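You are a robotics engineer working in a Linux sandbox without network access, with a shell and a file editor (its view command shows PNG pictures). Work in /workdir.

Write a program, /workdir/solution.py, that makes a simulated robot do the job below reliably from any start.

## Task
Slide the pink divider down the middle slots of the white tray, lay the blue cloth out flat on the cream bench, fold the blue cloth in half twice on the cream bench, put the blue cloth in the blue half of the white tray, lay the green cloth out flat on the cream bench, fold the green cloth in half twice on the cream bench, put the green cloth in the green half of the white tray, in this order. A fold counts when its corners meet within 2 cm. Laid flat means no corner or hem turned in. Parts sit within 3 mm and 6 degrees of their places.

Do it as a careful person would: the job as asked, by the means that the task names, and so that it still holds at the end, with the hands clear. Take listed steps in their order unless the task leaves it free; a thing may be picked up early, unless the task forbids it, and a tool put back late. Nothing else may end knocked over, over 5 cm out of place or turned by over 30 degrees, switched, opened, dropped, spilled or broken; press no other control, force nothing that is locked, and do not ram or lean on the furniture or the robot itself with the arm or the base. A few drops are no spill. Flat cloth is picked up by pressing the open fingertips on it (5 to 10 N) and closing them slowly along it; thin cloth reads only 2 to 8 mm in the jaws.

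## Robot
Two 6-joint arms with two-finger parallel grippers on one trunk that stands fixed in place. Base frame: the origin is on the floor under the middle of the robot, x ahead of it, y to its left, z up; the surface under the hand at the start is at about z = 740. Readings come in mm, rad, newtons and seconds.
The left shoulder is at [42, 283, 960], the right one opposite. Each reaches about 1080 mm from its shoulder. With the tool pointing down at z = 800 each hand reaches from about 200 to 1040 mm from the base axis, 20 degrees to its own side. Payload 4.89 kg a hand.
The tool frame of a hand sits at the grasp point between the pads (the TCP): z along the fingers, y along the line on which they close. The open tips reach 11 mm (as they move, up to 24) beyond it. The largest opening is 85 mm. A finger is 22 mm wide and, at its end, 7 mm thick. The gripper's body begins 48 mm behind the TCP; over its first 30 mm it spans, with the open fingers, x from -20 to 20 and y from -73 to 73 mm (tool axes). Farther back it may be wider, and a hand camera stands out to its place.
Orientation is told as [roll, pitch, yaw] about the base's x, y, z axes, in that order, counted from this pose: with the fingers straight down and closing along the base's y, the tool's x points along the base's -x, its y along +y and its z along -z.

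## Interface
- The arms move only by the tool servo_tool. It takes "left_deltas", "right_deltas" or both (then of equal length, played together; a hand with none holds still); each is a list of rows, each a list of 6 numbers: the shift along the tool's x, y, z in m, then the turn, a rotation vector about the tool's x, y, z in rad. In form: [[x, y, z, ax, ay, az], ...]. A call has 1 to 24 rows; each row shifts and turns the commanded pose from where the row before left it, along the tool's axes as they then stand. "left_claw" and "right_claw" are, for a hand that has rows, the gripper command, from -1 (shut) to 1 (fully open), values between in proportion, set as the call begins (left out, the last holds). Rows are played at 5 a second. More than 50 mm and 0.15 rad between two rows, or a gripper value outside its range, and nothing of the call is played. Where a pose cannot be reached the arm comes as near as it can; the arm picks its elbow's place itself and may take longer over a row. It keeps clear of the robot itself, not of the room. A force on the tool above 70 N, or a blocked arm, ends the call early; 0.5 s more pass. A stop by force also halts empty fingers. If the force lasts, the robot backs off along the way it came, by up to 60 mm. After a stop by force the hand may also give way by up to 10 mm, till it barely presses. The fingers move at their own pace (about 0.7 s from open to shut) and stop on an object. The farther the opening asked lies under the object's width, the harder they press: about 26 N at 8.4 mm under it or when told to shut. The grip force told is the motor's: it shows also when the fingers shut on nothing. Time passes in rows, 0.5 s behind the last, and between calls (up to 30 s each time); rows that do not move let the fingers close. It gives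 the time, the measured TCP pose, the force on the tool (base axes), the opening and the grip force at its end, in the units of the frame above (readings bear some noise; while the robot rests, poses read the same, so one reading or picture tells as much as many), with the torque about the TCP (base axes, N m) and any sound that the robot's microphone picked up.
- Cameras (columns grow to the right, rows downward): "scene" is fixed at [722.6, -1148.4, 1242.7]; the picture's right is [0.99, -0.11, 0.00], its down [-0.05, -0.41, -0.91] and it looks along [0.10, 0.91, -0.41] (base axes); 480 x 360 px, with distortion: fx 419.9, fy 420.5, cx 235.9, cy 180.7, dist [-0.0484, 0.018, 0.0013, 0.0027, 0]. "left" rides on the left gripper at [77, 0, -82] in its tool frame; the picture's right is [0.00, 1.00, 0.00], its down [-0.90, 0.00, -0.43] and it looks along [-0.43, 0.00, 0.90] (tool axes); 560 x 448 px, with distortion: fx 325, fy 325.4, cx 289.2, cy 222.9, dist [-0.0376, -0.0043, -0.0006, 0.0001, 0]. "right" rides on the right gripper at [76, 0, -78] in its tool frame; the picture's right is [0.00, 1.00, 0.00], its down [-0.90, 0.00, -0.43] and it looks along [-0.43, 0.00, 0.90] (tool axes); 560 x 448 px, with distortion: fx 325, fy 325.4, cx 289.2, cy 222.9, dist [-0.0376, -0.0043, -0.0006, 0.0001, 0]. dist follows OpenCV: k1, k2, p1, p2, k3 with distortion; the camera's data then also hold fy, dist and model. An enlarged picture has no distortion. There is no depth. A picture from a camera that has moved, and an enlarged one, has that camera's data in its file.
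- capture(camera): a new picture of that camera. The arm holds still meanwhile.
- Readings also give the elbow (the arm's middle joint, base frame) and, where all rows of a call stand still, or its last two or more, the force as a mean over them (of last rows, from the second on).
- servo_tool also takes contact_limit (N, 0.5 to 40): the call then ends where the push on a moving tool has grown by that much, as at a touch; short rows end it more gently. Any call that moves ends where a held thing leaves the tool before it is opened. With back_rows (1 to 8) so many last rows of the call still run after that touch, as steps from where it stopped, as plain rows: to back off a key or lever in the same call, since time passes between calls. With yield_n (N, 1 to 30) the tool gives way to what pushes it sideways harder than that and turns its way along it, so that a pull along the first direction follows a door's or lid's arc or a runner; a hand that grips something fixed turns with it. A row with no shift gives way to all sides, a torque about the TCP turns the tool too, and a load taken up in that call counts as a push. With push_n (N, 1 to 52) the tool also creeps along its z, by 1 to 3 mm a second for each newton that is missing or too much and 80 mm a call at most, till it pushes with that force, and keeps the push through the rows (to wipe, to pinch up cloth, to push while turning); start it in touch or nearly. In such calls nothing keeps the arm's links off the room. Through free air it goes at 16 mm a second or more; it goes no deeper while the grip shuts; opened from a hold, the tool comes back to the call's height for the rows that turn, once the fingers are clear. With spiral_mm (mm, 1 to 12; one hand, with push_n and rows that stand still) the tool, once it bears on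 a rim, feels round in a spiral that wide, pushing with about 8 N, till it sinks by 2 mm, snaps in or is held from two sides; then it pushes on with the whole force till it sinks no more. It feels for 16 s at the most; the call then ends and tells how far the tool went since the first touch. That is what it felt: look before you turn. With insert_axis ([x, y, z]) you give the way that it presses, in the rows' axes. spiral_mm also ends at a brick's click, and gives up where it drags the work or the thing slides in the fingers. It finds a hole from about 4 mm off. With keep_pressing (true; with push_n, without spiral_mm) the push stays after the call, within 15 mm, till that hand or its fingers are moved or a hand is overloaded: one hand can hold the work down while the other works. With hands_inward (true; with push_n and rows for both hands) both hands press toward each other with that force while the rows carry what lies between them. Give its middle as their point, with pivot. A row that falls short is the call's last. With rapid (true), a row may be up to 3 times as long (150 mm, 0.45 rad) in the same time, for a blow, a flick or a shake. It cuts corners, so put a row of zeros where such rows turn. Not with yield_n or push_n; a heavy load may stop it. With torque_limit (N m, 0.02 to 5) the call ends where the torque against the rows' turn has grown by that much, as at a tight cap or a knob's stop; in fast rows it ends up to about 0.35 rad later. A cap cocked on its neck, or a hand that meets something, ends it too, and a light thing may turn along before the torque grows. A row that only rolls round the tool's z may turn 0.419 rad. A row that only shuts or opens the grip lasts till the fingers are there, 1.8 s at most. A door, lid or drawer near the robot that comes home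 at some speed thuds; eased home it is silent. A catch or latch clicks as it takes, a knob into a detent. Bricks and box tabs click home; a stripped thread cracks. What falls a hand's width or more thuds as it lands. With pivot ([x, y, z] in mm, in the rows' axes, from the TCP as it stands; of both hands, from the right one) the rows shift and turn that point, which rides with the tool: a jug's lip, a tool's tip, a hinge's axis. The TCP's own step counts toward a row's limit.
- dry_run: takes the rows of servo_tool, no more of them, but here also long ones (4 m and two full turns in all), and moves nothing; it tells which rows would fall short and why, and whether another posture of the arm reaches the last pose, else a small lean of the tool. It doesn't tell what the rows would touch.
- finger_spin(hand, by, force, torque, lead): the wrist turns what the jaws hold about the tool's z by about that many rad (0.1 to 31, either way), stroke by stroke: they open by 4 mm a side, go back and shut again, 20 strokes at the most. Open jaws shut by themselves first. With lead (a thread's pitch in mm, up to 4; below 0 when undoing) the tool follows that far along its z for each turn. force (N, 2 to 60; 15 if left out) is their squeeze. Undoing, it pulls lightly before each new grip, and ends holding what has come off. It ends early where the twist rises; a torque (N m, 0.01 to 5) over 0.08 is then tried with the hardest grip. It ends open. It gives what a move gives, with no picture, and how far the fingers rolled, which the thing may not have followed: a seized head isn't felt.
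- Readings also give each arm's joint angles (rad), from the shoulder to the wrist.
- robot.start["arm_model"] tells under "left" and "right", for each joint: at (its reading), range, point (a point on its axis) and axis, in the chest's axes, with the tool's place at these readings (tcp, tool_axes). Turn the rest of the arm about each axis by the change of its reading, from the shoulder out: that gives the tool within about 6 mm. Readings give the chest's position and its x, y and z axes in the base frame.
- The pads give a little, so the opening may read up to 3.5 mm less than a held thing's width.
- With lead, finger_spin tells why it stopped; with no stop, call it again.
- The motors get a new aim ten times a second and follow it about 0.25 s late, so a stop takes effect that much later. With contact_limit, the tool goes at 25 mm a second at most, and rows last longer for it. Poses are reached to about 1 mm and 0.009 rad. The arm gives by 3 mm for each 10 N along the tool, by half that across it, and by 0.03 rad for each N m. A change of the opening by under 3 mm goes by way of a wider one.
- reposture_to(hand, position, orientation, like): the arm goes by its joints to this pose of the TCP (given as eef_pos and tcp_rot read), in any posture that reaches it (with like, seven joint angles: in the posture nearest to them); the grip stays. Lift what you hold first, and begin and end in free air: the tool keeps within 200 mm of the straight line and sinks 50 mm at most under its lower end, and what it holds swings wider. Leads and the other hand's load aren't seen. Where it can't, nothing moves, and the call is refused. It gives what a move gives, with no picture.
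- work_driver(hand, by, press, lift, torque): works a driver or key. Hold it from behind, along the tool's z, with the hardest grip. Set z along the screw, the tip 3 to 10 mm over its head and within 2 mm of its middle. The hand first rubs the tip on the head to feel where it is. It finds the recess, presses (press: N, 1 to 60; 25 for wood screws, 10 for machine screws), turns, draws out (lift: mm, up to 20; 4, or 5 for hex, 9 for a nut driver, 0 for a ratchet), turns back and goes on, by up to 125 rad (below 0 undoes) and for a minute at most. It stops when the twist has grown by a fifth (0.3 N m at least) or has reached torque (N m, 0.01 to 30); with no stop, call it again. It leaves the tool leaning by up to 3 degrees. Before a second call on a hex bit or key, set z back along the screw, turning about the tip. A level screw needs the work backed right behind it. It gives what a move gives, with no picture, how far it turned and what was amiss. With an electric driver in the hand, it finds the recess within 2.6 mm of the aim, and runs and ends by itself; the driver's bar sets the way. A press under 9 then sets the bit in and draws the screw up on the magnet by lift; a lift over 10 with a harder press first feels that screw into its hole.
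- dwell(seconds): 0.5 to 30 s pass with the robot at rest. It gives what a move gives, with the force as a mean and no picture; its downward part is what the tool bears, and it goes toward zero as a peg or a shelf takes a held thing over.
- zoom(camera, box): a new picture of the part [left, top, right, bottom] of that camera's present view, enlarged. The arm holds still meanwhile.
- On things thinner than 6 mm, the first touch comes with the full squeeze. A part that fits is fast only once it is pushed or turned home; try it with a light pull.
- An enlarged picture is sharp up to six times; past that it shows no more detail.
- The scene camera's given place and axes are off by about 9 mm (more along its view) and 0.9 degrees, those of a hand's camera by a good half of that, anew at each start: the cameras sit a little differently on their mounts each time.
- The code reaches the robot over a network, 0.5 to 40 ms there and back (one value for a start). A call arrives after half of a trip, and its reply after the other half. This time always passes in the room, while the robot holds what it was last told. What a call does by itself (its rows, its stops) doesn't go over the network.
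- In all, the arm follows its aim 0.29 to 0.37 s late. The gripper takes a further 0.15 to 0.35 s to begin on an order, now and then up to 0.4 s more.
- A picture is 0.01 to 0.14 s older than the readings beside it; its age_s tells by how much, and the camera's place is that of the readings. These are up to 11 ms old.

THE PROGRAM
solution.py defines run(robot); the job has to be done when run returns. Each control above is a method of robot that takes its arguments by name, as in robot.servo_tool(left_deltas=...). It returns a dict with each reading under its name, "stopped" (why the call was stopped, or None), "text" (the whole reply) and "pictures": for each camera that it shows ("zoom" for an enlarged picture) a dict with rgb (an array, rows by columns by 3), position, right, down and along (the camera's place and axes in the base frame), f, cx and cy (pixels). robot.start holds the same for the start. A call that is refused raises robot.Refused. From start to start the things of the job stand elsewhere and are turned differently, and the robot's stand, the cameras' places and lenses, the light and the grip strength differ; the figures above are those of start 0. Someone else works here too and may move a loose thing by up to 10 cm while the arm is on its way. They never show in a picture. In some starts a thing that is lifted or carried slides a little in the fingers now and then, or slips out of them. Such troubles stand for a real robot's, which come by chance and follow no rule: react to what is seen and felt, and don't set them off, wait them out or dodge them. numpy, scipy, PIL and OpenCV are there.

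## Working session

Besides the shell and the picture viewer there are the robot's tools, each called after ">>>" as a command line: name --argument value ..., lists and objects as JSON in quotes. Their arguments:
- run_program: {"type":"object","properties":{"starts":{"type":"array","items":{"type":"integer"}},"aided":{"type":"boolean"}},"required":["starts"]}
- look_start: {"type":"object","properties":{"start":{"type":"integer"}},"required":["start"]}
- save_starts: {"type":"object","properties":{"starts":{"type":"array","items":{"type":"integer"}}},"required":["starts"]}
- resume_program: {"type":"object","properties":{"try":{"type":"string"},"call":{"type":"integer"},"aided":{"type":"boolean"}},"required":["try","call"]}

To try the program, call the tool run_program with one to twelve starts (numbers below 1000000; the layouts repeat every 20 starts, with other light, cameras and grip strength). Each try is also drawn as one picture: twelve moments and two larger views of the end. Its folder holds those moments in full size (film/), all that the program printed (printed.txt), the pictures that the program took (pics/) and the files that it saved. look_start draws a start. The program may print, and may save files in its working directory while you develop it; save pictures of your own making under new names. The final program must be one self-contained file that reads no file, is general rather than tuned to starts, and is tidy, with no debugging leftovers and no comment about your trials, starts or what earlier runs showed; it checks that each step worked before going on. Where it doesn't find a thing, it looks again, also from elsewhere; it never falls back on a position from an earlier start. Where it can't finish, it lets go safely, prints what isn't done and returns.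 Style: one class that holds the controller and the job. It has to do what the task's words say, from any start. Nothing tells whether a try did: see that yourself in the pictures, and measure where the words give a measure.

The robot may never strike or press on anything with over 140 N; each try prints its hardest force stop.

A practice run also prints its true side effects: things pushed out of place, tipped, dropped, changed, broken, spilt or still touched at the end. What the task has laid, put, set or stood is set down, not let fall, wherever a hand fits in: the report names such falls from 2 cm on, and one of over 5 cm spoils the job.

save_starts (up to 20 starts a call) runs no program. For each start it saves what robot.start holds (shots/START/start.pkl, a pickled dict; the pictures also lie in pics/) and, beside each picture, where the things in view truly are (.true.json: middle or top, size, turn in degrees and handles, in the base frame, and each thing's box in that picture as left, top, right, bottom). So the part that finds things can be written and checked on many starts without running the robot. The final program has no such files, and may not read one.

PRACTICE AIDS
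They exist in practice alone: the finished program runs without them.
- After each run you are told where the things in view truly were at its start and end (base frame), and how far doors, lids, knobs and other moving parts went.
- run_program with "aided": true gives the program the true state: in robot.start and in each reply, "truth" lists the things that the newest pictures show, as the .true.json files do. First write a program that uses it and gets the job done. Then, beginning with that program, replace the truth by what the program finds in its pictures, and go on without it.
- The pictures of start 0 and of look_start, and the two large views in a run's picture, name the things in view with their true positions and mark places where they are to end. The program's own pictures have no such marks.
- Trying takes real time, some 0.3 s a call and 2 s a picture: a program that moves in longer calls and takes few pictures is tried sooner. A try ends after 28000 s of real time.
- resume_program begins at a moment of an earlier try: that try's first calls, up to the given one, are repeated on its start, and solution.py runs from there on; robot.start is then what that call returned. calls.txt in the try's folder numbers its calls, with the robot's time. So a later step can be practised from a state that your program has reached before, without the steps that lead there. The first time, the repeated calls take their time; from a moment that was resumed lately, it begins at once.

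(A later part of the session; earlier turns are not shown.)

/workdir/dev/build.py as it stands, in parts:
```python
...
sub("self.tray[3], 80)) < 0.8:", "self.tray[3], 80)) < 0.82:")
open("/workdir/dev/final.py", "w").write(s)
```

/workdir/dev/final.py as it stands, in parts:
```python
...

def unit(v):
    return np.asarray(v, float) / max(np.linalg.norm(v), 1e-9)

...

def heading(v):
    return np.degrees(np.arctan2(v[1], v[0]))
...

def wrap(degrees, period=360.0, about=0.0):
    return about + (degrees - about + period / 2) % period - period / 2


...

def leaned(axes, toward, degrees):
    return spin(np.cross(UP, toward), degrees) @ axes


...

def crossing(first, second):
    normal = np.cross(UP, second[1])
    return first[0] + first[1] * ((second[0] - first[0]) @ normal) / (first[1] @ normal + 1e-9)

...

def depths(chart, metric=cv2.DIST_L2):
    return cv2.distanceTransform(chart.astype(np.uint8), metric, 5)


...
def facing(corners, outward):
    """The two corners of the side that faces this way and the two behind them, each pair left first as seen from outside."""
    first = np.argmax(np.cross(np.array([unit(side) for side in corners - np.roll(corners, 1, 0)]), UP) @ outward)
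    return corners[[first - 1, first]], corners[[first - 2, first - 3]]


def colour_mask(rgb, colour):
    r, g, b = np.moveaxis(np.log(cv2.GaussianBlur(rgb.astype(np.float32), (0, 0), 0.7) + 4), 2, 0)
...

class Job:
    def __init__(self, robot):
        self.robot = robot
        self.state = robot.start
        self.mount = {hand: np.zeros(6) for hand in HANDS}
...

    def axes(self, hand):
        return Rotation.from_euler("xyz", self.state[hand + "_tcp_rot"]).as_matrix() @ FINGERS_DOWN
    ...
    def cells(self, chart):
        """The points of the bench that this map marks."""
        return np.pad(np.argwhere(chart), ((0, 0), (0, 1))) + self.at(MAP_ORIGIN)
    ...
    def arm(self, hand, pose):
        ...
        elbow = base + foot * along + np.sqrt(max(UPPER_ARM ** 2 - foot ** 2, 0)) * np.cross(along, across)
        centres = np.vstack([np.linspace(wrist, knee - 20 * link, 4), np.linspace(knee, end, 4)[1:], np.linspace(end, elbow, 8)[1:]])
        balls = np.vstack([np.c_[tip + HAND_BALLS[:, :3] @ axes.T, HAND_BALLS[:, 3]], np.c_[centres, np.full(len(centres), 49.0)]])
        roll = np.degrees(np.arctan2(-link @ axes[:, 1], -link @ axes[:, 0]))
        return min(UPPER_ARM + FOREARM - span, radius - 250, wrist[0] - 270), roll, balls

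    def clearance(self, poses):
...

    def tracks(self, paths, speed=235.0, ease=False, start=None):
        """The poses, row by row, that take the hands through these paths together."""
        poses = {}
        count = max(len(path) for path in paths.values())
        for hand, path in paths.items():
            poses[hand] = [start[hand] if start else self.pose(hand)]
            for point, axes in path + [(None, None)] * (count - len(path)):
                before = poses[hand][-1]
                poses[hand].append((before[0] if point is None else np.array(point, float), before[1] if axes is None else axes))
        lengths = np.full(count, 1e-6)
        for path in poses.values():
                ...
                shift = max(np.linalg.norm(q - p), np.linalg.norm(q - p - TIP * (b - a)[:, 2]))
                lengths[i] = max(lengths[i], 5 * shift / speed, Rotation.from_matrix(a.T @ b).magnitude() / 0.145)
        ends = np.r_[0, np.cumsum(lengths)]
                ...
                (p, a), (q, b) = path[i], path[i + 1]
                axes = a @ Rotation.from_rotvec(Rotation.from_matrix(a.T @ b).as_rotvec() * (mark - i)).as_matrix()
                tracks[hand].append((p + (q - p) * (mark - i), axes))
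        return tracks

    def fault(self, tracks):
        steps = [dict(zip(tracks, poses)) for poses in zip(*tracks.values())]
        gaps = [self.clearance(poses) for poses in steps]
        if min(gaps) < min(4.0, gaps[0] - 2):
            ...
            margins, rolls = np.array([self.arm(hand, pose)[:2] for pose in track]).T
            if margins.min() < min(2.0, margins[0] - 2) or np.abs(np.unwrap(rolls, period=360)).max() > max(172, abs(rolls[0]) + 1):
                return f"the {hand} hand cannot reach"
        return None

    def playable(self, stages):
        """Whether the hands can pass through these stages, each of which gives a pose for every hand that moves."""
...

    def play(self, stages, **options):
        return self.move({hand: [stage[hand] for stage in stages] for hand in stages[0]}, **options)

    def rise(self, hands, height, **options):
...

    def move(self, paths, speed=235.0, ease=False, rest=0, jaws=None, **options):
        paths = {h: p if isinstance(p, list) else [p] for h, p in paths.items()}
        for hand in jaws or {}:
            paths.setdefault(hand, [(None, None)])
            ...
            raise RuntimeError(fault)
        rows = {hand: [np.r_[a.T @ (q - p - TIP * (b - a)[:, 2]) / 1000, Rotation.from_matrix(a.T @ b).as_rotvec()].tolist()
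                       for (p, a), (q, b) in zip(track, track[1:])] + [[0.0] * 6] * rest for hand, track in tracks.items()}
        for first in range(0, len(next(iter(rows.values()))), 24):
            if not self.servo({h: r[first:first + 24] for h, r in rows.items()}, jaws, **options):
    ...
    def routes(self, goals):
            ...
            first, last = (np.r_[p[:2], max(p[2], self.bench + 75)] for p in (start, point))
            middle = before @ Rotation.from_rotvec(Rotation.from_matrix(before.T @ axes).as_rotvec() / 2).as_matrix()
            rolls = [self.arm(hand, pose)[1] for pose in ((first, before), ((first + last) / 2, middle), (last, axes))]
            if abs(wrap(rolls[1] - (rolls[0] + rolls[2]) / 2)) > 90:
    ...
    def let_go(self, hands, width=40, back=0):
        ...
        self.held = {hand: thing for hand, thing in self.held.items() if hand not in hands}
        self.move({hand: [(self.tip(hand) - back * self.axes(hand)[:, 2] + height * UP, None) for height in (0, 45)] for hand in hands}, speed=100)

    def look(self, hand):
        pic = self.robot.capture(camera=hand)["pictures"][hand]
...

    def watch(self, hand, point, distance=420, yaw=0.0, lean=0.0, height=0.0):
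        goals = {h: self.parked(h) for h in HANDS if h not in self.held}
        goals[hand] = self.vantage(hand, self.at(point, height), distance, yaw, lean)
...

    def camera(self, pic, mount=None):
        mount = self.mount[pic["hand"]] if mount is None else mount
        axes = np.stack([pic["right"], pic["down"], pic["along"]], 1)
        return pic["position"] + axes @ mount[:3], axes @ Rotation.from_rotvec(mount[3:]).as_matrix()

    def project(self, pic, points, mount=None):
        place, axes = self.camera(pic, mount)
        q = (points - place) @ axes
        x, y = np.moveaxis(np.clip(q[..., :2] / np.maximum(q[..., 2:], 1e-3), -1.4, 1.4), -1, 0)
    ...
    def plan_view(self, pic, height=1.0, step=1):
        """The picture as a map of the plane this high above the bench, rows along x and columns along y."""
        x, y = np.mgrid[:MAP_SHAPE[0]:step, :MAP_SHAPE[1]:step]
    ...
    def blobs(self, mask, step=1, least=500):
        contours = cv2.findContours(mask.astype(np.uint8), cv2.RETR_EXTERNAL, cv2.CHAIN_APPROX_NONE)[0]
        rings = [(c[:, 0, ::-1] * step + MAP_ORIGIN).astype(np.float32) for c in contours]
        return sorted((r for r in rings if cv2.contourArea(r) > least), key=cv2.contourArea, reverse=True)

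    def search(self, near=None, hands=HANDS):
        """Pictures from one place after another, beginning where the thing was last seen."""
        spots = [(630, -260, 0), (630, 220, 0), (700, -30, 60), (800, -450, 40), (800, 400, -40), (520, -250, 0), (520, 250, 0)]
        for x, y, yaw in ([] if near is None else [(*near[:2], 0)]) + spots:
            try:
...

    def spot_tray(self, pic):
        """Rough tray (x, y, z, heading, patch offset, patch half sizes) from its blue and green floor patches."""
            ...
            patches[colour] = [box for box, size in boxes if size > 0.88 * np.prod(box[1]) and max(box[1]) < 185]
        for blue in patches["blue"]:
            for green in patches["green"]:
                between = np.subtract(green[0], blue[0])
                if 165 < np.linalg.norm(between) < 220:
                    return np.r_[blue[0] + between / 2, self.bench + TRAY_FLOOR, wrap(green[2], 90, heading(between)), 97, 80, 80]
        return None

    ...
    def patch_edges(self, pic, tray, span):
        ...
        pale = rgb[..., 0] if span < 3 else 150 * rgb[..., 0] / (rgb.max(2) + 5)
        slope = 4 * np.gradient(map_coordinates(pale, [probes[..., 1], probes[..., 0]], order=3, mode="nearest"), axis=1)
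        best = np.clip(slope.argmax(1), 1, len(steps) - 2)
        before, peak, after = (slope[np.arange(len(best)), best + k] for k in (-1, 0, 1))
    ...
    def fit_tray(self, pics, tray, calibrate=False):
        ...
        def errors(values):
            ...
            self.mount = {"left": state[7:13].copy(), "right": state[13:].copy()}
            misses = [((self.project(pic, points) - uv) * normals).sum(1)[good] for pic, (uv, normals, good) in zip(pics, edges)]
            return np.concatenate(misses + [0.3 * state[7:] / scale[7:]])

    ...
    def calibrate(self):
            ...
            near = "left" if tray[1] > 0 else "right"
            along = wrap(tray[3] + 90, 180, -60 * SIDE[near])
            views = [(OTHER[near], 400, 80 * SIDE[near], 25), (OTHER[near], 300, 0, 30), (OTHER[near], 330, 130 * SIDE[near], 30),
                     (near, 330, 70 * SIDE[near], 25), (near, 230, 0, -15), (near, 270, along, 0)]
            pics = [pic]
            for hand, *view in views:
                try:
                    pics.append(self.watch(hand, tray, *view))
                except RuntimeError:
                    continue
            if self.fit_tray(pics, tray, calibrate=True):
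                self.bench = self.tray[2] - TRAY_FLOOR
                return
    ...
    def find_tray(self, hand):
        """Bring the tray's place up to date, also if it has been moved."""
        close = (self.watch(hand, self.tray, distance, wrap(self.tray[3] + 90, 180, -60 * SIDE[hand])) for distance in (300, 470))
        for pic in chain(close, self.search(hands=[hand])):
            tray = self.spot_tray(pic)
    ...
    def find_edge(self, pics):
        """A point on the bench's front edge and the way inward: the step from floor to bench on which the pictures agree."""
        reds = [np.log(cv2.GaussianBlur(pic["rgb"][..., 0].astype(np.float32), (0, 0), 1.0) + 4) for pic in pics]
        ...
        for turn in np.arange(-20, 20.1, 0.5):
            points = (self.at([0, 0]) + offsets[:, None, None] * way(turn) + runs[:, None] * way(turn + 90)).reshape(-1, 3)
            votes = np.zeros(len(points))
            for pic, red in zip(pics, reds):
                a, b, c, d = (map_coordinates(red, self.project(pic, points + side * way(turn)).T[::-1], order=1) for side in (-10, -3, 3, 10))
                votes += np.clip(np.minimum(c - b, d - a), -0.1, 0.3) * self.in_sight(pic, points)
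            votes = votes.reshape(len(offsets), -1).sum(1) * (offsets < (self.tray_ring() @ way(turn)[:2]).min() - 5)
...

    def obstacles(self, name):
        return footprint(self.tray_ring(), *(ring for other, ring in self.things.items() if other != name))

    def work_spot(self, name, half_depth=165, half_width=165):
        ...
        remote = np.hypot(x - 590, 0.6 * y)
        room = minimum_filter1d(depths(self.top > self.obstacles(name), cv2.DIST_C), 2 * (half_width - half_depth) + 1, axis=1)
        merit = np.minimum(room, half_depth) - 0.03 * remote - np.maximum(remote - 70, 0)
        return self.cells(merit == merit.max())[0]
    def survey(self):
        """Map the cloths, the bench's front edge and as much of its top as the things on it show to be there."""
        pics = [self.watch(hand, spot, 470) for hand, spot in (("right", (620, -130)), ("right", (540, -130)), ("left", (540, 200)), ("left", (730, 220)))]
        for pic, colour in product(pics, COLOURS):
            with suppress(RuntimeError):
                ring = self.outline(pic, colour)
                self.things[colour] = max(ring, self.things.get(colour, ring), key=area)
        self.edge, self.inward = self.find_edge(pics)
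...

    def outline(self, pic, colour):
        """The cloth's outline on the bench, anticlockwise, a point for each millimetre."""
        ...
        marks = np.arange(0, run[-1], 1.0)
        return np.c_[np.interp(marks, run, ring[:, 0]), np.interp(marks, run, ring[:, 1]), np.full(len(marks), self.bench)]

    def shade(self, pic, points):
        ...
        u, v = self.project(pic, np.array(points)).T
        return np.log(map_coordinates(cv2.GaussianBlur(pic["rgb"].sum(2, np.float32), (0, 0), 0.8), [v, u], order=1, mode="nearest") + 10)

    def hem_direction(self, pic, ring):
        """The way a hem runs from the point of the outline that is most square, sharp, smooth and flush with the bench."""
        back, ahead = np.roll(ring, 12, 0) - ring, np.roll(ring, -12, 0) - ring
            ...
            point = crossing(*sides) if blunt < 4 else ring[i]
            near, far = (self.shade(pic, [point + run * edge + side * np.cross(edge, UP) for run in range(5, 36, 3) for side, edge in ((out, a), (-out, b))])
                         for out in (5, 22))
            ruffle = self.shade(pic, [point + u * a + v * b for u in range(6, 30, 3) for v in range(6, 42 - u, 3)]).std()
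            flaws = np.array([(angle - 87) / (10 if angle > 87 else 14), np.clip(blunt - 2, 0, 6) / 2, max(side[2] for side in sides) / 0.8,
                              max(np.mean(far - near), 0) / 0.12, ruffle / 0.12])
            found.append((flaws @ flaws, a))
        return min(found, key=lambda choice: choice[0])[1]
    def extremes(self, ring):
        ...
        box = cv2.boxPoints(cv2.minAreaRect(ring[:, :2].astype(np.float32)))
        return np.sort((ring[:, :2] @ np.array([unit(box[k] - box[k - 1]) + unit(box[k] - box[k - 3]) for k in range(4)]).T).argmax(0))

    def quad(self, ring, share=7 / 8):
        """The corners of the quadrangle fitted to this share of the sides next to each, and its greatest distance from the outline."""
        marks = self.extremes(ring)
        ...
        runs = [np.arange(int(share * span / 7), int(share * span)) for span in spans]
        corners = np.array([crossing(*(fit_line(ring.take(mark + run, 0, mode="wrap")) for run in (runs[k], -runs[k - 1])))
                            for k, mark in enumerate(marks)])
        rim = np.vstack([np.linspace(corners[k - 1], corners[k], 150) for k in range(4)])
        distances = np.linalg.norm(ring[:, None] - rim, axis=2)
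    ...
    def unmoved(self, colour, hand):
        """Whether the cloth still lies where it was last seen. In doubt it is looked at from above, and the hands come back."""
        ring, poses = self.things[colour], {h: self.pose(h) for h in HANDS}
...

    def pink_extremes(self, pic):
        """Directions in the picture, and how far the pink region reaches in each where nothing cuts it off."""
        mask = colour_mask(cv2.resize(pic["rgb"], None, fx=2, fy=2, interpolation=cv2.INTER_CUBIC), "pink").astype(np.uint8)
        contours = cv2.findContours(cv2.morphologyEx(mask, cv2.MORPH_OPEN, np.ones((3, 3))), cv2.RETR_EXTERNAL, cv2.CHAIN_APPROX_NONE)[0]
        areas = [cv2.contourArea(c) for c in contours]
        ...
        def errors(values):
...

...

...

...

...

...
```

```bash
cd /workdir/dev; cat > tidy.py <<'EOF'
from ed import *
F = "final"
s = open("final.py").read()
head = '''"""Seat the divider in the tray, then flatten each cloth, fold it twice and lay it in its half of the tray.

The bench's front edge does much of the work: a crumpled cloth is slid over it until its folds have dropped open,
and a hem that stands out over it can be clamped between the fingers without a pleat.

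Lengths are in mm and angles in degrees. A pose is the point between the shut fingertips together with the tool's
axes, a ring is a closed outline on the bench, and a chart is a map of the bench with a cell for each millimetre.
"""
from contextlib import suppress
from itertools import chain, product

import cv2
import numpy as np
from numpy.linalg import norm
from scipy.ndimage import gaussian_filter1d, map_coordinates, minimum_filter1d
from scipy.optimize import least_squares
from scipy.spatial.transform import Rotation

# The robot. HAND_BALLS cover the gripper and its camera: x, y, z from the fingertips in tool axes, and the radius.
HANDS = ("left", "right")
SIDE = {"left": 1.0, "right": -1.0}
OTHER = {"left": "right", "right": "left"}
UP = np.array([0.0, 0.0, 1.0])
FINGERS_DOWN = np.diag([-1.0, 1.0, -1.0])
TIP, OPEN = 24.0, 85.0
CAMERA = np.array([77.0, 0.0, -104.0])
ARM_BASE = np.array([60.0, 420.0, 960.0])
UPPER_ARM, FOREARM, WRIST_ASIDE, WRIST_LINK, WRIST_TO_TIP = 425.0, 392.0, 127.0, 100.0, 266.0
HAND_BALLS = np.array([[0, 10, -12, 14], [0, -10, -12, 14], [0, 18, -40, 21], [0, -18, -40, 21],
                       [0, 40, -65, 22], [0, -40, -65, 22], [0, 50, -88, 22], [0, -50, -88, 22],
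                       [0, 0, -85, 30], [0, 0, -130, 42], [0, 0, -170, 42], [0, 0, -210, 45],
                       [0, 0, -250, 48], [0, 0, -290, 48], [80, 0, -116, 25], [-29, 0, -118, 24]], float)
MAP_ORIGIN, MAP_SHAPE = np.array([250.0, -750.0]), (900, 1500)

# The things. HEM is the side of a cloth, CREASE the length that the bend of a fold takes up.
TRAY_HALF, TRAY_FLOOR, TRAY_WALL = np.array([190.0, 94.0]), 3.5, 32.5
DIVIDER_HALF = np.array([89.0, 4.0, 25.0])
BOX = np.array(list(product((-1.0, 1.0), repeat=3)))
COLOURS = ("blue", "green")
HEM, CREASE = 272.0, 6.0

# How they are handled.
CLOTH_IN_JAWS, DIVIDER_IN_JAWS = 0.6, 3.0
PINCH_FORCE, PINCH_GAP = 7.0, 44.0
SLIDE_FORCE, SLIDE_SPEED = 7.0, 100.0
SCOOP_TILT, FOLD_LEAN, CARRY_LEAN, STOW_LEAN, SPLAY = 42.0, 34.0, 40.0, 27.0, 6.0
FOLD_OVERHANG, STOW_OVERHANG = 22.0, 25.0

# The steps of the job.
DIVIDE = "slide the divider into its slots"
FLATTEN, FOLD, STOW = "lay the {} cloth out flat", "fold the {} cloth twice", "put the {} cloth in the tray"
STEPS = [DIVIDE] + [step.format(colour) for colour in COLOURS for step in (FLATTEN, FOLD, STOW)]


'''
s = head + s[s.index("def unit(v):"):].replace("np.linalg.norm", "norm")
s = s.rstrip("\n") + "\n\n\ndef run(robot):\n    Job(robot).run()\n"
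open("final.py", "w").write(s)
method(F, "playable", "")
edit(F,
'def tracks(self, paths, speed=235.0, ease=False, start=None):', 'def tracks(self, paths, speed=235.0, ease=False):',
'[start[hand] if start else self.pose(hand)]', '[self.pose(hand)]',
'''def heading(v):''', '''def turn_between(before, after):
    """The rotation vector (rad) from one set of axes to another, in the first of them."""
    return Rotation.from_matrix(before.T @ after).as_rotvec()


def blend(before, after, share):
    return before @ Rotation.from_rotvec(turn_between(before, after) * share).as_matrix()


def heading(v):''',
'def wrap(degrees, period=360.0, about=0.0):\n', 'def wrap(degrees, period=360.0, about=0.0):\n    """The angle that differs from this one by whole periods and lies nearest to about."""\n',
'def leaned(axes, toward, degrees):\n', 'def leaned(axes, toward, degrees):\n    """The tool\'s axes with the wrist leaning this way from above the fingertips."""\n',
'def crossing(first, second):\n', 'def crossing(first, second):\n    """Where two lines on the bench meet, each given as a point and a direction."""\n',
'def depths(chart, metric=cv2.DIST_L2):\n', 'def depths(chart, metric=cv2.DIST_L2):\n    """How far each cell lies within the marked part of the chart."""\n',
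'''    """The two corners of the side that faces this way and the two behind them, each pair left first as seen from outside."""
    first = np.argmax(np.cross(np.array([unit(side) for side in corners - np.roll(corners, 1, 0)]), UP) @ outward)
''', '''    """The two corners of the side that faces this way and the two behind them, left first as seen from outside."""
    first = np.argmax(np.cross([unit(side) for side in corners - np.roll(corners, 1, 0)], UP) @ outward)
''',
'''def colour_mask(rgb, colour):''', '''def outer_contours(mask):
    return cv2.findContours(mask.astype(np.uint8), cv2.RETR_EXTERNAL, cv2.CHAIN_APPROX_NONE)[0]


def colour_mask(rgb, colour):
    """Which pixels are blue, green or pink, judged by colour ratios so that shade does not matter."""''',
'''class Job:
''', '''class Job:
    """The controller of both arms and the job that they do. A step that goes wrong raises RuntimeError."""

''',
'''    def axes(self, hand):''', '''    # Moving the arms

    def axes(self, hand):''',
'"""The points of the bench that this map marks."""', '"""The points of the bench that this chart marks."""',
'''        centres = np.vstack([np.linspace(wrist, knee - 20 * link, 4), np.linspace(knee, end, 4)[1:], np.linspace(end, elbow, 8)[1:]])
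        balls = np.vstack([np.c_[tip + HAND_BALLS[:, :3] @ axes.T, HAND_BALLS[:, 3]], np.c_[centres, np.full(len(centres), 49.0)]])
''', '''        centres = np.vstack([np.linspace(wrist, knee - 20 * link, 4), np.linspace(knee, end, 4)[1:],
                             np.linspace(end, elbow, 8)[1:]])
        balls = np.vstack([np.c_[tip + HAND_BALLS[:, :3] @ axes.T, HAND_BALLS[:, 3]],
                           np.c_[centres, np.full(len(centres), 49.0)]])
''',
'''                before = poses[hand][-1]
                poses[hand].append((before[0] if point is None else np.array(point, float), before[1] if axes is None else axes))
''', '''                p, a = poses[hand][-1]
                poses[hand].append((p if point is None else np.array(point, float), a if axes is None else axes))
''',
'"""The poses, row by row, that take the hands through these paths together."""', '"""The poses, row by row, that take the hands through these paths together. None keeps a point or axes."""',
'Rotation.from_matrix(a.T @ b).magnitude() / 0.145', 'norm(turn_between(a, b)) / 0.145',
'''                axes = a @ Rotation.from_rotvec(Rotation.from_matrix(a.T @ b).as_rotvec() * (mark - i)).as_matrix()
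                tracks[hand].append((p + (q - p) * (mark - i), axes))
''', '''                tracks[hand].append((p + (q - p) * (mark - i), blend(a, b, mark - i)))
''',
'''    def fault(self, tracks):
''', '''    def fault(self, tracks):
        """Why these tracks cannot be followed, or None if they can."""
''',
'''            if margins.min() < min(2.0, margins[0] - 2) or np.abs(np.unwrap(rolls, period=360)).max() > max(172, abs(rolls[0]) + 1):
''', '''            rolls = np.abs(np.unwrap(rolls, period=360))
            if margins.min() < min(2.0, margins[0] - 2) or rolls.max() > max(172, rolls[0] + 1):
''',
'''    def play(self, stages, **options):
''', '''    def play(self, stages, **options):
        """Pass through these stages, each of which gives a pose for every hand that moves."""
''',
'''    def move(self, paths, speed=235.0, ease=False, rest=0, jaws=None, **options):
''', '''    def move(self, paths, speed=235.0, ease=False, rest=0, jaws=None, **options):
        """Follow these paths, then rest for so many rows. Tells whether the hands got there without being stopped."""
''',
'''        rows = {hand: [np.r_[a.T @ (q - p - TIP * (b - a)[:, 2]) / 1000, Rotation.from_matrix(a.T @ b).as_rotvec()].tolist()
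                       for (p, a), (q, b) in zip(track, track[1:])] + [[0.0] * 6] * rest for hand, track in tracks.items()}
''', '''        rows = {hand: [np.r_[a.T @ (q - p - TIP * (b - a)[:, 2]) / 1000, turn_between(a, b)].tolist()
                       for (p, a), (q, b) in zip(track, track[1:])] + [[0.0] * 6] * rest
                for hand, track in tracks.items()}
''',
'''            middle = before @ Rotation.from_rotvec(Rotation.from_matrix(before.T @ axes).as_rotvec() / 2).as_matrix()
''', '''            middle = blend(before, axes, 0.5)
''',
'''        self.move({hand: [(self.tip(hand) - back * self.axes(hand)[:, 2] + height * UP, None) for height in (0, 45)] for hand in hands}, speed=100)
''', '''        clear = {hand: self.tip(hand) - back * self.axes(hand)[:, 2] for hand in hands}
        self.move({hand: [(point, None), (point + 45 * UP, None)] for hand, point in clear.items()}, speed=100)
''',
'''    def look(self, hand):''', '''    # Looking with the hand cameras

    def look(self, hand):''',
'''    def watch(self, hand, point, distance=420, yaw=0.0, lean=0.0, height=0.0):
''', '''    def watch(self, hand, point, distance, yaw=0.0, lean=0.0, height=0.0):
        """Take a picture of this point, with the other hand out of the way unless it holds something."""
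''',
'''    def camera(self, pic, mount=None):
        mount = self.mount[pic["hand"]] if mount is None else mount
''', '''    def camera(self, pic):
        """The camera's place and axes, corrected for how it sits on its mount."""
        mount = self.mount[pic["hand"]]
''',
'''    def project(self, pic, points, mount=None):
        place, axes = self.camera(pic, mount)
''', '''    def project(self, pic, points):
        place, axes = self.camera(pic)
''',
'"""The picture as a map of the plane this high', '"""The picture as a chart of the plane this high',
'''        contours = cv2.findContours(mask.astype(np.uint8), cv2.RETR_EXTERNAL, cv2.CHAIN_APPROX_NONE)[0]
        rings = [(c[:, 0, ::-1] * step + MAP_ORIGIN).astype(np.float32) for c in contours]
''', '''        """The rings round the marked regions of at least this area, the largest first."""
        rings = [(c[:, 0, ::-1] * step + MAP_ORIGIN).astype(np.float32) for c in outer_contours(mask)]
''',
'''(800, -450, 40), (800, 400, -40), (520, -250, 0), (520, 250, 0)]''', '''(800, -450, 40), (800, 400, -40),
                 (520, -250, 0), (520, 250, 0)]''',
'''    def spot_tray(self, pic):''', '''    # Finding the tray and the bench

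    def spot_tray(self, pic):''',
'''        for blue in patches["blue"]:
            for green in patches["green"]:
                between = np.subtract(green[0], blue[0])
                if 165 < norm(between) < 220:
                    return np.r_[blue[0] + between / 2, self.bench + TRAY_FLOOR, wrap(green[2], 90, heading(between)), 97, 80, 80]
''', '''        for blue, green in product(patches["blue"], patches["green"]):
            between = np.subtract(green[0], blue[0])
            if 165 < norm(between) < 220:
                turn = wrap(green[2], 90, heading(between))
                return np.r_[blue[0] + between / 2, self.bench + TRAY_FLOOR, turn, 97, 80, 80]
''',
'''        slope = 4 * np.gradient(map_coordinates(pale, [probes[..., 1], probes[..., 0]], order=3, mode="nearest"), axis=1)
''', '''        profiles = map_coordinates(pale, [probes[..., 1], probes[..., 0]], order=3, mode="nearest")
        slope = 4 * np.gradient(profiles, axis=1)
''',
'''.sum(1)[good] for pic, (uv, normals, good) in zip(pics, edges)]''', '''.sum(1)[good]
                      for pic, (uv, normals, good) in zip(pics, edges)]''',
'''            along = wrap(tray[3] + 90, 180, -60 * SIDE[near])
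            views = [(OTHER[near], 400, 80 * SIDE[near], 25), (OTHER[near], 300, 0, 30), (OTHER[near], 330, 130 * SIDE[near], 30),
                     (near, 330, 70 * SIDE[near], 25), (near, 230, 0, -15), (near, 270, along, 0)]
''', '''            far, side = OTHER[near], SIDE[near]
            along = wrap(tray[3] + 90, 180, -60 * side)
            views = [(far, 400, 80 * side, 25), (far, 300, 0, 30), (far, 330, 130 * side, 30),
                     (near, 330, 70 * side, 25), (near, 230, 0, -15), (near, 270, along, 0)]
''',
'''                try:
                    pics.append(self.watch(hand, tray, *view))
                except RuntimeError:
                    continue
''', '''                with suppress(RuntimeError):
                    pics.append(self.watch(hand, tray, *view))
''',
'''        close = (self.watch(hand, self.tray, distance, wrap(self.tray[3] + 90, 180, -60 * SIDE[hand])) for distance in (300, 470))
''', '''        along = wrap(self.tray[3] + 90, 180, -60 * SIDE[hand])
        close = (self.watch(hand, self.tray, distance, along) for distance in (300, 470))
''',
'''"""A point on the bench's front edge and the way inward: the step from floor to bench on which the pictures agree."""''',
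'''"""A point on the bench's front edge and the way inward, from the step between dark floor and pale bench."""''',
'''            points = (self.at([0, 0]) + offsets[:, None, None] * way(turn) + runs[:, None] * way(turn + 90)).reshape(-1, 3)
''', '''            grid = self.at([0, 0]) + offsets[:, None, None] * way(turn) + runs[:, None] * way(turn + 90)
            points = grid.reshape(-1, 3)
''',
'''.T[::-1], order=1) for side in (-10, -3, 3, 10))''', '''.T[::-1], order=1)
                              for side in (-10, -3, 3, 10))''',
'''    def obstacles(self, name):
''', '''    def obstacles(self, name):
        """A chart of all that stands on the bench but this thing."""
''',
'''        room = minimum_filter1d(depths(self.top > self.obstacles(name), cv2.DIST_C), 2 * (half_width - half_depth) + 1, axis=1)
''', '''        free = depths(self.top > self.obstacles(name), cv2.DIST_C)
        room = minimum_filter1d(free, 2 * (half_width - half_depth) + 1, axis=1)
''',
'''        pics = [self.watch(hand, spot, 470) for hand, spot in (("right", (620, -130)), ("right", (540, -130)), ("left", (540, 200)), ("left", (730, 220)))]
''', '''        views = ("right", (620, -130)), ("right", (540, -130)), ("left", (540, 200)), ("left", (730, 220))
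        pics = [self.watch(hand, spot, 470) for hand, spot in views]
''',
'''    def outline(self, pic, colour):''', '''    # Finding the cloths

    def outline(self, pic, colour):''',
'''        return np.c_[np.interp(marks, run, ring[:, 0]), np.interp(marks, run, ring[:, 1]), np.full(len(marks), self.bench)]
''', '''        x, y = (np.interp(marks, run, values) for values in ring.T)
        return np.c_[x, y, np.full(len(marks), self.bench)]
''',
'''        return np.log(map_coordinates(cv2.GaussianBlur(pic["rgb"].sum(2, np.float32), (0, 0), 0.8), [v, u], order=1, mode="nearest") + 10)
''', '''        brightness = cv2.GaussianBlur(pic["rgb"].sum(2, np.float32), (0, 0), 0.8)
        return np.log(map_coordinates(brightness, [v, u], order=1, mode="nearest") + 10)
''',
'''"""The way a hem runs from the point of the outline that is most square, sharp, smooth and flush with the bench."""''',
'''"""The way a hem runs from the outline's likeliest true corner: square, sharp, smooth and lying low."""''',
'''side * np.cross(edge, UP) for run in range(5, 36, 3) for side, edge in ((out, a), (-out, b))])''', '''side * np.cross(edge, UP)
                                          for run in range(5, 36, 3) for side, edge in ((out, a), (-out, b))])''',
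'''            ruffle = self.shade(pic, [point + u * a + v * b for u in range(6, 30, 3) for v in range(6, 42 - u, 3)]).std()
            flaws = np.array([(angle - 87) / (10 if angle > 87 else 14), np.clip(blunt - 2, 0, 6) / 2, max(side[2] for side in sides) / 0.8,
                              max(np.mean(far - near), 0) / 0.12, ruffle / 0.12])
''', '''            within = self.shade(pic, [point + u * a + v * b for u in range(6, 30, 3) for v in range(6, 42 - u, 3)])
            wavy, shadow = max(side[2] for side in sides), max(np.mean(far - near), 0)
            flaws = np.array([(angle - 87) / (10 if angle > 87 else 14), np.clip(blunt - 2, 0, 6) / 2,
                              wavy / 0.8, shadow / 0.12, within.std() / 0.12])
''',
'''        return np.sort((ring[:, :2] @ np.array([unit(box[k] - box[k - 1]) + unit(box[k] - box[k - 3]) for k in range(4)]).T).argmax(0))
''', '''        diagonals = np.array([unit(box[k] - box[k - 1]) + unit(box[k] - box[k - 3]) for k in range(4)])
        return np.sort((ring[:, :2] @ diagonals.T).argmax(0))
''',
'''"""The corners of the quadrangle fitted to this share of the sides next to each, and its greatest distance from the outline."""''',
'''"""Four corners, each fitted to this share of the sides next to it, and how far the outline strays from them."""''',
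'''        corners = np.array([crossing(*(fit_line(ring.take(mark + run, 0, mode="wrap")) for run in (runs[k], -runs[k - 1])))
                            for k, mark in enumerate(marks)])
''', '''        corners = np.array([crossing(fit_line(ring.take(mark + runs[k], 0, mode="wrap")),
                                     fit_line(ring.take(mark - runs[k - 1], 0, mode="wrap")))
                            for k, mark in enumerate(marks)])
''',
'''"""Whether the cloth still lies where it was last seen. In doubt it is looked at from above, and the hands come back."""''',
'''"""Whether the cloth still lies where it was last seen. In doubt the hands look from above and come back."""''',
'''    def pink_extremes(self, pic):''', '''    # The divider

    def pink_extremes(self, pic):''',
'''interpolation=cv2.INTER_CUBIC), "pink").astype(np.uint8)
        contours = cv2.findContours(cv2.morphologyEx(mask, cv2.MORPH_OPEN, np.ones((3, 3))), cv2.RETR_EXTERNAL, cv2.CHAIN_APPROX_NONE)[0]
''', '''interpolation=cv2.INTER_CUBIC), "pink")
        contours = outer_contours(cv2.morphologyEx(mask.astype(np.uint8), cv2.MORPH_OPEN, np.ones((3, 3))))
''',
'''"""Fit the divider's pose to its silhouettes; slack is the leeway along (mm) and about (degrees) its own axes."""''',
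'''"""The divider's centre, axes and misfit from its silhouettes; slack is the leeway along and about its axes."""''',
''' - reach - values[6] for pic, (directions, reach) in zip(pics, extremes)]''', ''' - reach - values[6]
                      for pic, (directions, reach) in zip(pics, extremes)]''',
'''    def find_divider(self, near=None):
''', '''    def find_divider(self, near):
        """The centre and axes (length, thickness, height) of the divider, whether it stands or lies."""
''',
'''            lying = self.fit_divider(pics, self.at(middle, 4), spin(UP, turn) @ spin([1, 0, 0], 90), [30, 30, 10, 15, 5, 15])
''', '''            fallen = spin(UP, turn) @ spin([1, 0, 0], 90)
            lying = self.fit_divider(pics, self.at(middle, 4), fallen, [30, 30, 10, 15, 5, 15])
''',
'''    def slot(self):
''', '''    def slot(self):
        """The divider's centre and axes when it is home."""
''',
'''        for hand, flip, turn, pitch, lean in product(HANDS, (0, 180), (0, 180), (0, 15, -15, 28, -28, 40, -40), (0, 3, -3, 6, -6)):
''', '''        pitches, leans = (0, 15, -15, 28, -28, 40, -40), (0, 3, -3, 6, -6)
        for hand, flip, turn, pitch, lean in product(HANDS, (0, 180), (0, 180), pitches, leans):
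''',
'''"""Grip and lift the divider. Gives the hand, the divider's pose in it, and its turn in the slots."""''',
'''"""Grip and lift the divider. Gives the hand, the divider's pose in it and its turn in the slots, or None."""''',
'''        centre, axes, misfit = self.fit_divider([pic], tip + tool @ hold[0], tool @ hold[1], [10, 0.3, 10, 0.1, 10, 0.3])
''', '''        slack = [10, 0.3, 10, 0.1, 10, 0.3]
        centre, axes, misfit = self.fit_divider([pic], tip + tool @ hold[0], tool @ hold[1], slack)
''',
'Rotation.from_matrix(hold[1].T @ seen[1]).magnitude() > 0.016', 'norm(turn_between(hold[1], seen[1])) > 0.016',
'''"""One lower corner into its slot and against the wall, then the other, then down. Tells whether it went in."""''',
'''"""One lower corner into its slot and against the wall, then the other, then down. Tells whether it went in.

        A divider that stalls is drawn up again; if the tray comes up with it, it is in the slots after all.
        """''',
'''        steps = [[pose(TRAY_WALL + 20, -2, 5), pose(TRAY_WALL + 5, -2, 5)], [pose(TRAY_WALL - 9, -2, 5)], [pose(TRAY_WALL - 9, 2, 5), pose(TRAY_WALL - 9, 2)]]
''', '''        steps = [[pose(TRAY_WALL + 20, -2, 5), pose(TRAY_WALL + 5, -2, 5)],
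                 [pose(TRAY_WALL - 9, -2, 5)],
                 [pose(TRAY_WALL - 9, 2, 5), pose(TRAY_WALL - 9, 2)]]
''',
'''"""Grip the lying divider across its width, near one end. Gives the hand, or None if it has not caught it."""''',
'''"""Grip the lying divider across its width. Gives the hand and its offset from the middle, or None."""''',
'''        if self.travel({giver: (spot + given @ [-offset, 0, 6], given), taker: (point - 70 * tool[:, 2], tool)}, jaws={taker: 36}, speed=150, ease=True):
''', '''        meeting = {giver: (spot + given @ [-offset, 0, 6], given), taker: (point - 70 * tool[:, 2], tool)}
        if self.travel(meeting, jaws={taker: 36}, speed=150, ease=True):
''',
'''        return (np.abs(miss) < [9, 3.5, 26]).all() and abs(wrap(heading(axes[:, 0]) - heading(seat_axes[:, 0]), 180)) < 2
''', '''        askew = wrap(heading(axes[:, 0]) - heading(seat_axes[:, 0]), 180)
        return (np.abs(miss) < [9, 3.5, 26]).all() and abs(askew) < 2
''',
'''    def insert_divider(self):
''', '''    def insert_divider(self):
        """Look where the divider is and take it a step further, until it is seen and felt to be home."""
''',
'''    def pressing(self, grips, gap, height=0.0):
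''', '''    # Laying a cloth out flat

    def pressing(self, grips, gap, height=0.0):
        """The poses that hold the fingers, this far open, this high above the bench at these grips."""
''',
'''        if min(map(self.opening, stages[0])) < CLOTH_IN_JAWS:
            raise RuntimeError("the cloth is not in the fingers")
''', '''        """Pass through these stages, checking before and after that the fingers hold the cloth."""
        if min(map(self.opening, stages[0])) < CLOTH_IN_JAWS:
            raise RuntimeError("the cloth is not in the fingers")
''',
'''"""Pinch the cloth here, let it hang, and draw it out along the bench. Gives the way to the corner that hung lowest."""''',
'''"""Pinch the cloth here, let it hang, and draw it out along the bench. Gives the way to its trailing corner."""''',
'''        self.carry([{hand: self.hoisted(hand, middle + run * onward, height, tool)} for run, height in ((-150, 310), (90, 60), (140, 15))], speed=180)
''', '''        self.carry([{hand: self.hoisted(hand, middle + run * onward, height, tool)}
                    for run, height in ((-150, 310), (90, 60), (140, 15))], speed=180)
''',
'"""A map of where fingertips', '"""A chart of where fingertips',
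'''            on_cloth = read(chart, points + (gap / 2 + 3) * across + 0.5) & read(chart, points - (gap / 2 + 3) * across + 0.5)
''', '''            finger = (gap / 2 + 3) * across
            on_cloth = read(chart, points + finger + 0.5) & read(chart, points - finger + 0.5)
''',
'''endpoint=False) for a, b in zip(marks, marks[1:])] + marks[-1:])''', '''endpoint=False)
                           for a, b in zip(marks, marks[1:])] + marks[-1:])''',
'''        self.move({hand: [(self.at(point, sunk), axes) for point, axes in poses[1:]]}, speed=SLIDE_SPEED, push_n=SLIDE_FORCE)
''', '''        path = [(self.at(point, sunk), axes) for point, axes in poses[1:]]
        self.move({hand: path}, speed=SLIDE_SPEED, push_n=SLIDE_FORCE)
''',
'''"""Pin one side of the cloth, slide the rest over the bench's edge so that its folds drop open, and draw it back."""''',
'''"""Pin one side of the cloth, slide the rest over the edge so that its folds drop open, and draw it back."""''',
'''        room, bar = depths(self.obstacles(colour) == 0), pinned + np.outer(np.linspace(-HEM, HEM, 15) / 2, np.cross(UP, self.inward))
''', '''        room = depths(self.obstacles(colour) == 0)
        bar = pinned + np.outer(np.linspace(-HEM, HEM, 15) / 2, np.cross(UP, self.inward))
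''',
'''(spot, 0)] + [(spot + (d - depth) * self.inward, turn) for d in (depth, 30, back)]''', '''(spot, 0)]
        path += [(spot + (d - depth) * self.inward, turn) for d in (depth, 30, back)]''',
'''        return corners if misfit < 11 and np.ptp(sides) < 15 and np.ptp(diagonals) < 15 and area(ring) > 0.965 * HEM ** 2 else None
''', '''        square = misfit < 11 and np.ptp(sides) < 15 and np.ptp(diagonals) < 15
        return corners if square and area(ring) > 0.965 * HEM ** 2 else None
''',
'''                self.drape(colour, ring, way(wrap(cv2.minAreaRect(ring[:, :2].astype(np.float32))[2], 90, heading(self.inward) - 90)))
''', '''                turn = cv2.minAreaRect(ring[:, :2].astype(np.float32))[2]
                self.drape(colour, ring, way(wrap(turn, 90, heading(self.inward) - 90)))
''',
'''    def sides(self, colour, outward, size, slack):
        """Look at the cloth, which must be a neat rectangle this wide and deep. Gives its outward and its opposite corners."""
''', '''    # Folding a cloth and putting it away

    def sides(self, colour, outward, size, slack):
        """The outward and the opposite corners of the cloth, which must be seen as a rectangle this wide and deep."""
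''',
'''            middle, outward = (near + far).mean(0) / 2, unit(''', '''            middle = (near + far).mean(0) / 2
            outward = unit(''',
'''            if np.abs((self.edge - near) @ self.inward - reach).max() < 5 + 2 * attempt and abs(turn) < 4''', '''            miss = np.abs((self.edge - near) @ self.inward - reach).max()
            if miss < 5 + 2 * attempt and abs(turn) < 4''',
'''        return {hand: (self.at(point, height) - out * self.inward + axes @ [0, np.sign(axes[2, 1]) * gap / 2, shortening(gap)], axes)
                for hand, (point, axes) in grips.items()}
''', '''        poses = {}
        for hand, (point, axes) in grips.items():
            from_finger = axes @ [0, np.sign(axes[2, 1]) * gap / 2, shortening(gap)]
            poses[hand] = self.at(point, height) - out * self.inward + from_finger, axes
        return poses
''',
'''"""Take the near corners at the bench's edge and lay them on the far ones. Gives the crease's ends and those corners."""''',
'''"""Clamp the near corners at the edge and lay them on the far ones. Gives the ends of crease and hems."""''',
'''            return {hand: (self.at(point, height), tool(hand, lean)) for hand, point in zip(HANDS, starts + part * (ends - starts))}
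''', '''            points = starts + part * (ends - starts)
            return {hand: (self.at(point, height), tool(hand, lean)) for hand, point in zip(HANDS, points)}
''',
'''        ends = far + (inset - width / 90) * together + [(HEM - CREASE - norm(a - b)) * unit(a - b) for a, b in zip(rims, far)]
''', '''        gripped = [(HEM - CREASE - norm(a - b)) * unit(a - b) for a, b in zip(rims, far)]
        ends = far + (inset - width / 90) * together + gripped
''',
'''            return {hand: (self.at(point + run * self.inward, height), leaned(attitude(heading(line)), self.inward, -tilt))}
''', '''            tool = leaned(attitude(heading(line)), self.inward, -tilt)
            return {hand: (self.at(point + run * self.inward, height), tool)}
''',
'''        descent = (95, 130, CARRY_LEAN), (85, 108, CARRY_LEAN), (46, 55, CARRY_LEAN), (11, 22, STOW_LEAN), (0, 15, STOW_LEAN)
''', '''        descent = [(95, 130, CARRY_LEAN), (85, 108, CARRY_LEAN), (46, 55, CARRY_LEAN),
                   (11, 22, STOW_LEAN), (0, 15, STOW_LEAN)]
''',
'''"""Look at the cloth's half of the tray. Gives a map of the cloth, and whether it lies smoothly within the half."""''',
'''"""Look at the cloth's half of the tray. Gives a chart of the cloth and whether it lies smoothly within."""''',
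'''                self.alone({hand: (self.work_spot(self.held[hand]) + 75 * UP, attitude(heading(-self.axes(hand)[:, 0])))}, speed=120)
''', '''                upright = attitude(heading(-self.axes(hand)[:, 0]))
                self.alone({hand: (self.work_spot(self.held[hand]) + 75 * UP, upright)}, speed=120)
''',
'''    def put_down(self):''', '''    # The whole job

    def put_down(self):''',
'''    def put_away(self, colour):
''', '''    def put_away(self, colour):
        """Flatten, fold and stow the cloth, starting over with it whenever a check fails."""
''',
'self.done.add(f"lay the {colour} cloth out flat")', 'self.done.add(FLATTEN.format(colour))',
'self.done.add(f"fold the {colour} cloth twice")', 'self.done.add(FOLD.format(colour))',
'self.done.discard(f"fold the {colour} cloth twice")', 'self.done -= {FLATTEN.format(colour), FOLD.format(colour)}',
'''                if self.inspect(colour)[1]:
                    self.done.add(f"put the {colour} cloth in the tray")
                    return
                raise RuntimeError(f"the {colour} cloth does not lie neatly in the tray")
''', '''                if not self.inspect(colour)[1]:
                    raise RuntimeError(f"the {colour} cloth does not lie neatly in the tray")
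                self.done.add(STOW.format(colour))
                return
''',
'self.done.add(STEPS[0])', 'self.done.add(DIVIDE)',
)
EOF
python3 build.py && python3 tidy.py && python3 -m py_compile final.py; wc final.py; awk 'length>120{print NR": "$0}' final.py
python3 - <<'E'
import ast,re,builtins
src=open('/workdir/dev/final.py').read(); t=ast.parse(src)
names=[n.name for n in ast.walk(t) if isinstance(n,ast.FunctionDef)]
print("unused:",[n for n in names if len(re.findall(r"\b%s\b"%n,src))<2], [c for c in set(re.findall(r"\b[A-Z][A-Z_]{2,}\b",src)) if len(re.findall(r"\b%s\b"%c,src))<2])
meth={n.name for c in t.body if isinstance(c,ast.ClassDef) for n in c.body if isinstance(n,ast.FunctionDef)}
print("methods never called:",[m for m in meth if not re.search(r"self\.%s\b"%m,src)])
print("attrs:",set(re.findall(r"self\.(\w+)",src))-meth)
import symtable
def walk(s):
    for c in s.get_children():
        yield from (x.get_name() for x in c.get_symbols() if x.is_global()); yield from walk(c)
st=symtable.symtable(src,'f','exec'); print("undefined:",set(walk(st))-set(st.get_identifiers())-set(dir(builtins)))
E
```

```text
 1242  8294 66912 final.py
unused: ['__init__'] ['CHAIN_APPROX_NONE', 'DIST_C', 'INTER_CUBIC', 'MORPH_CLOSE', 'MORPH_OPEN', 'RETR_EXTERNAL', 'INTER_LINEAR']
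methods never called: ['__init__', 'run']
attrs: {'bench', 'things', 'tray', 'edge', 'inward', 'robot', 'top', 'state', 'done', 'dice', 'held', 'mount'}
undefined: set()
```

```bash
cd /workdir; dev/mk2.sh
```

```text
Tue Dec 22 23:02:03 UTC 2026
```

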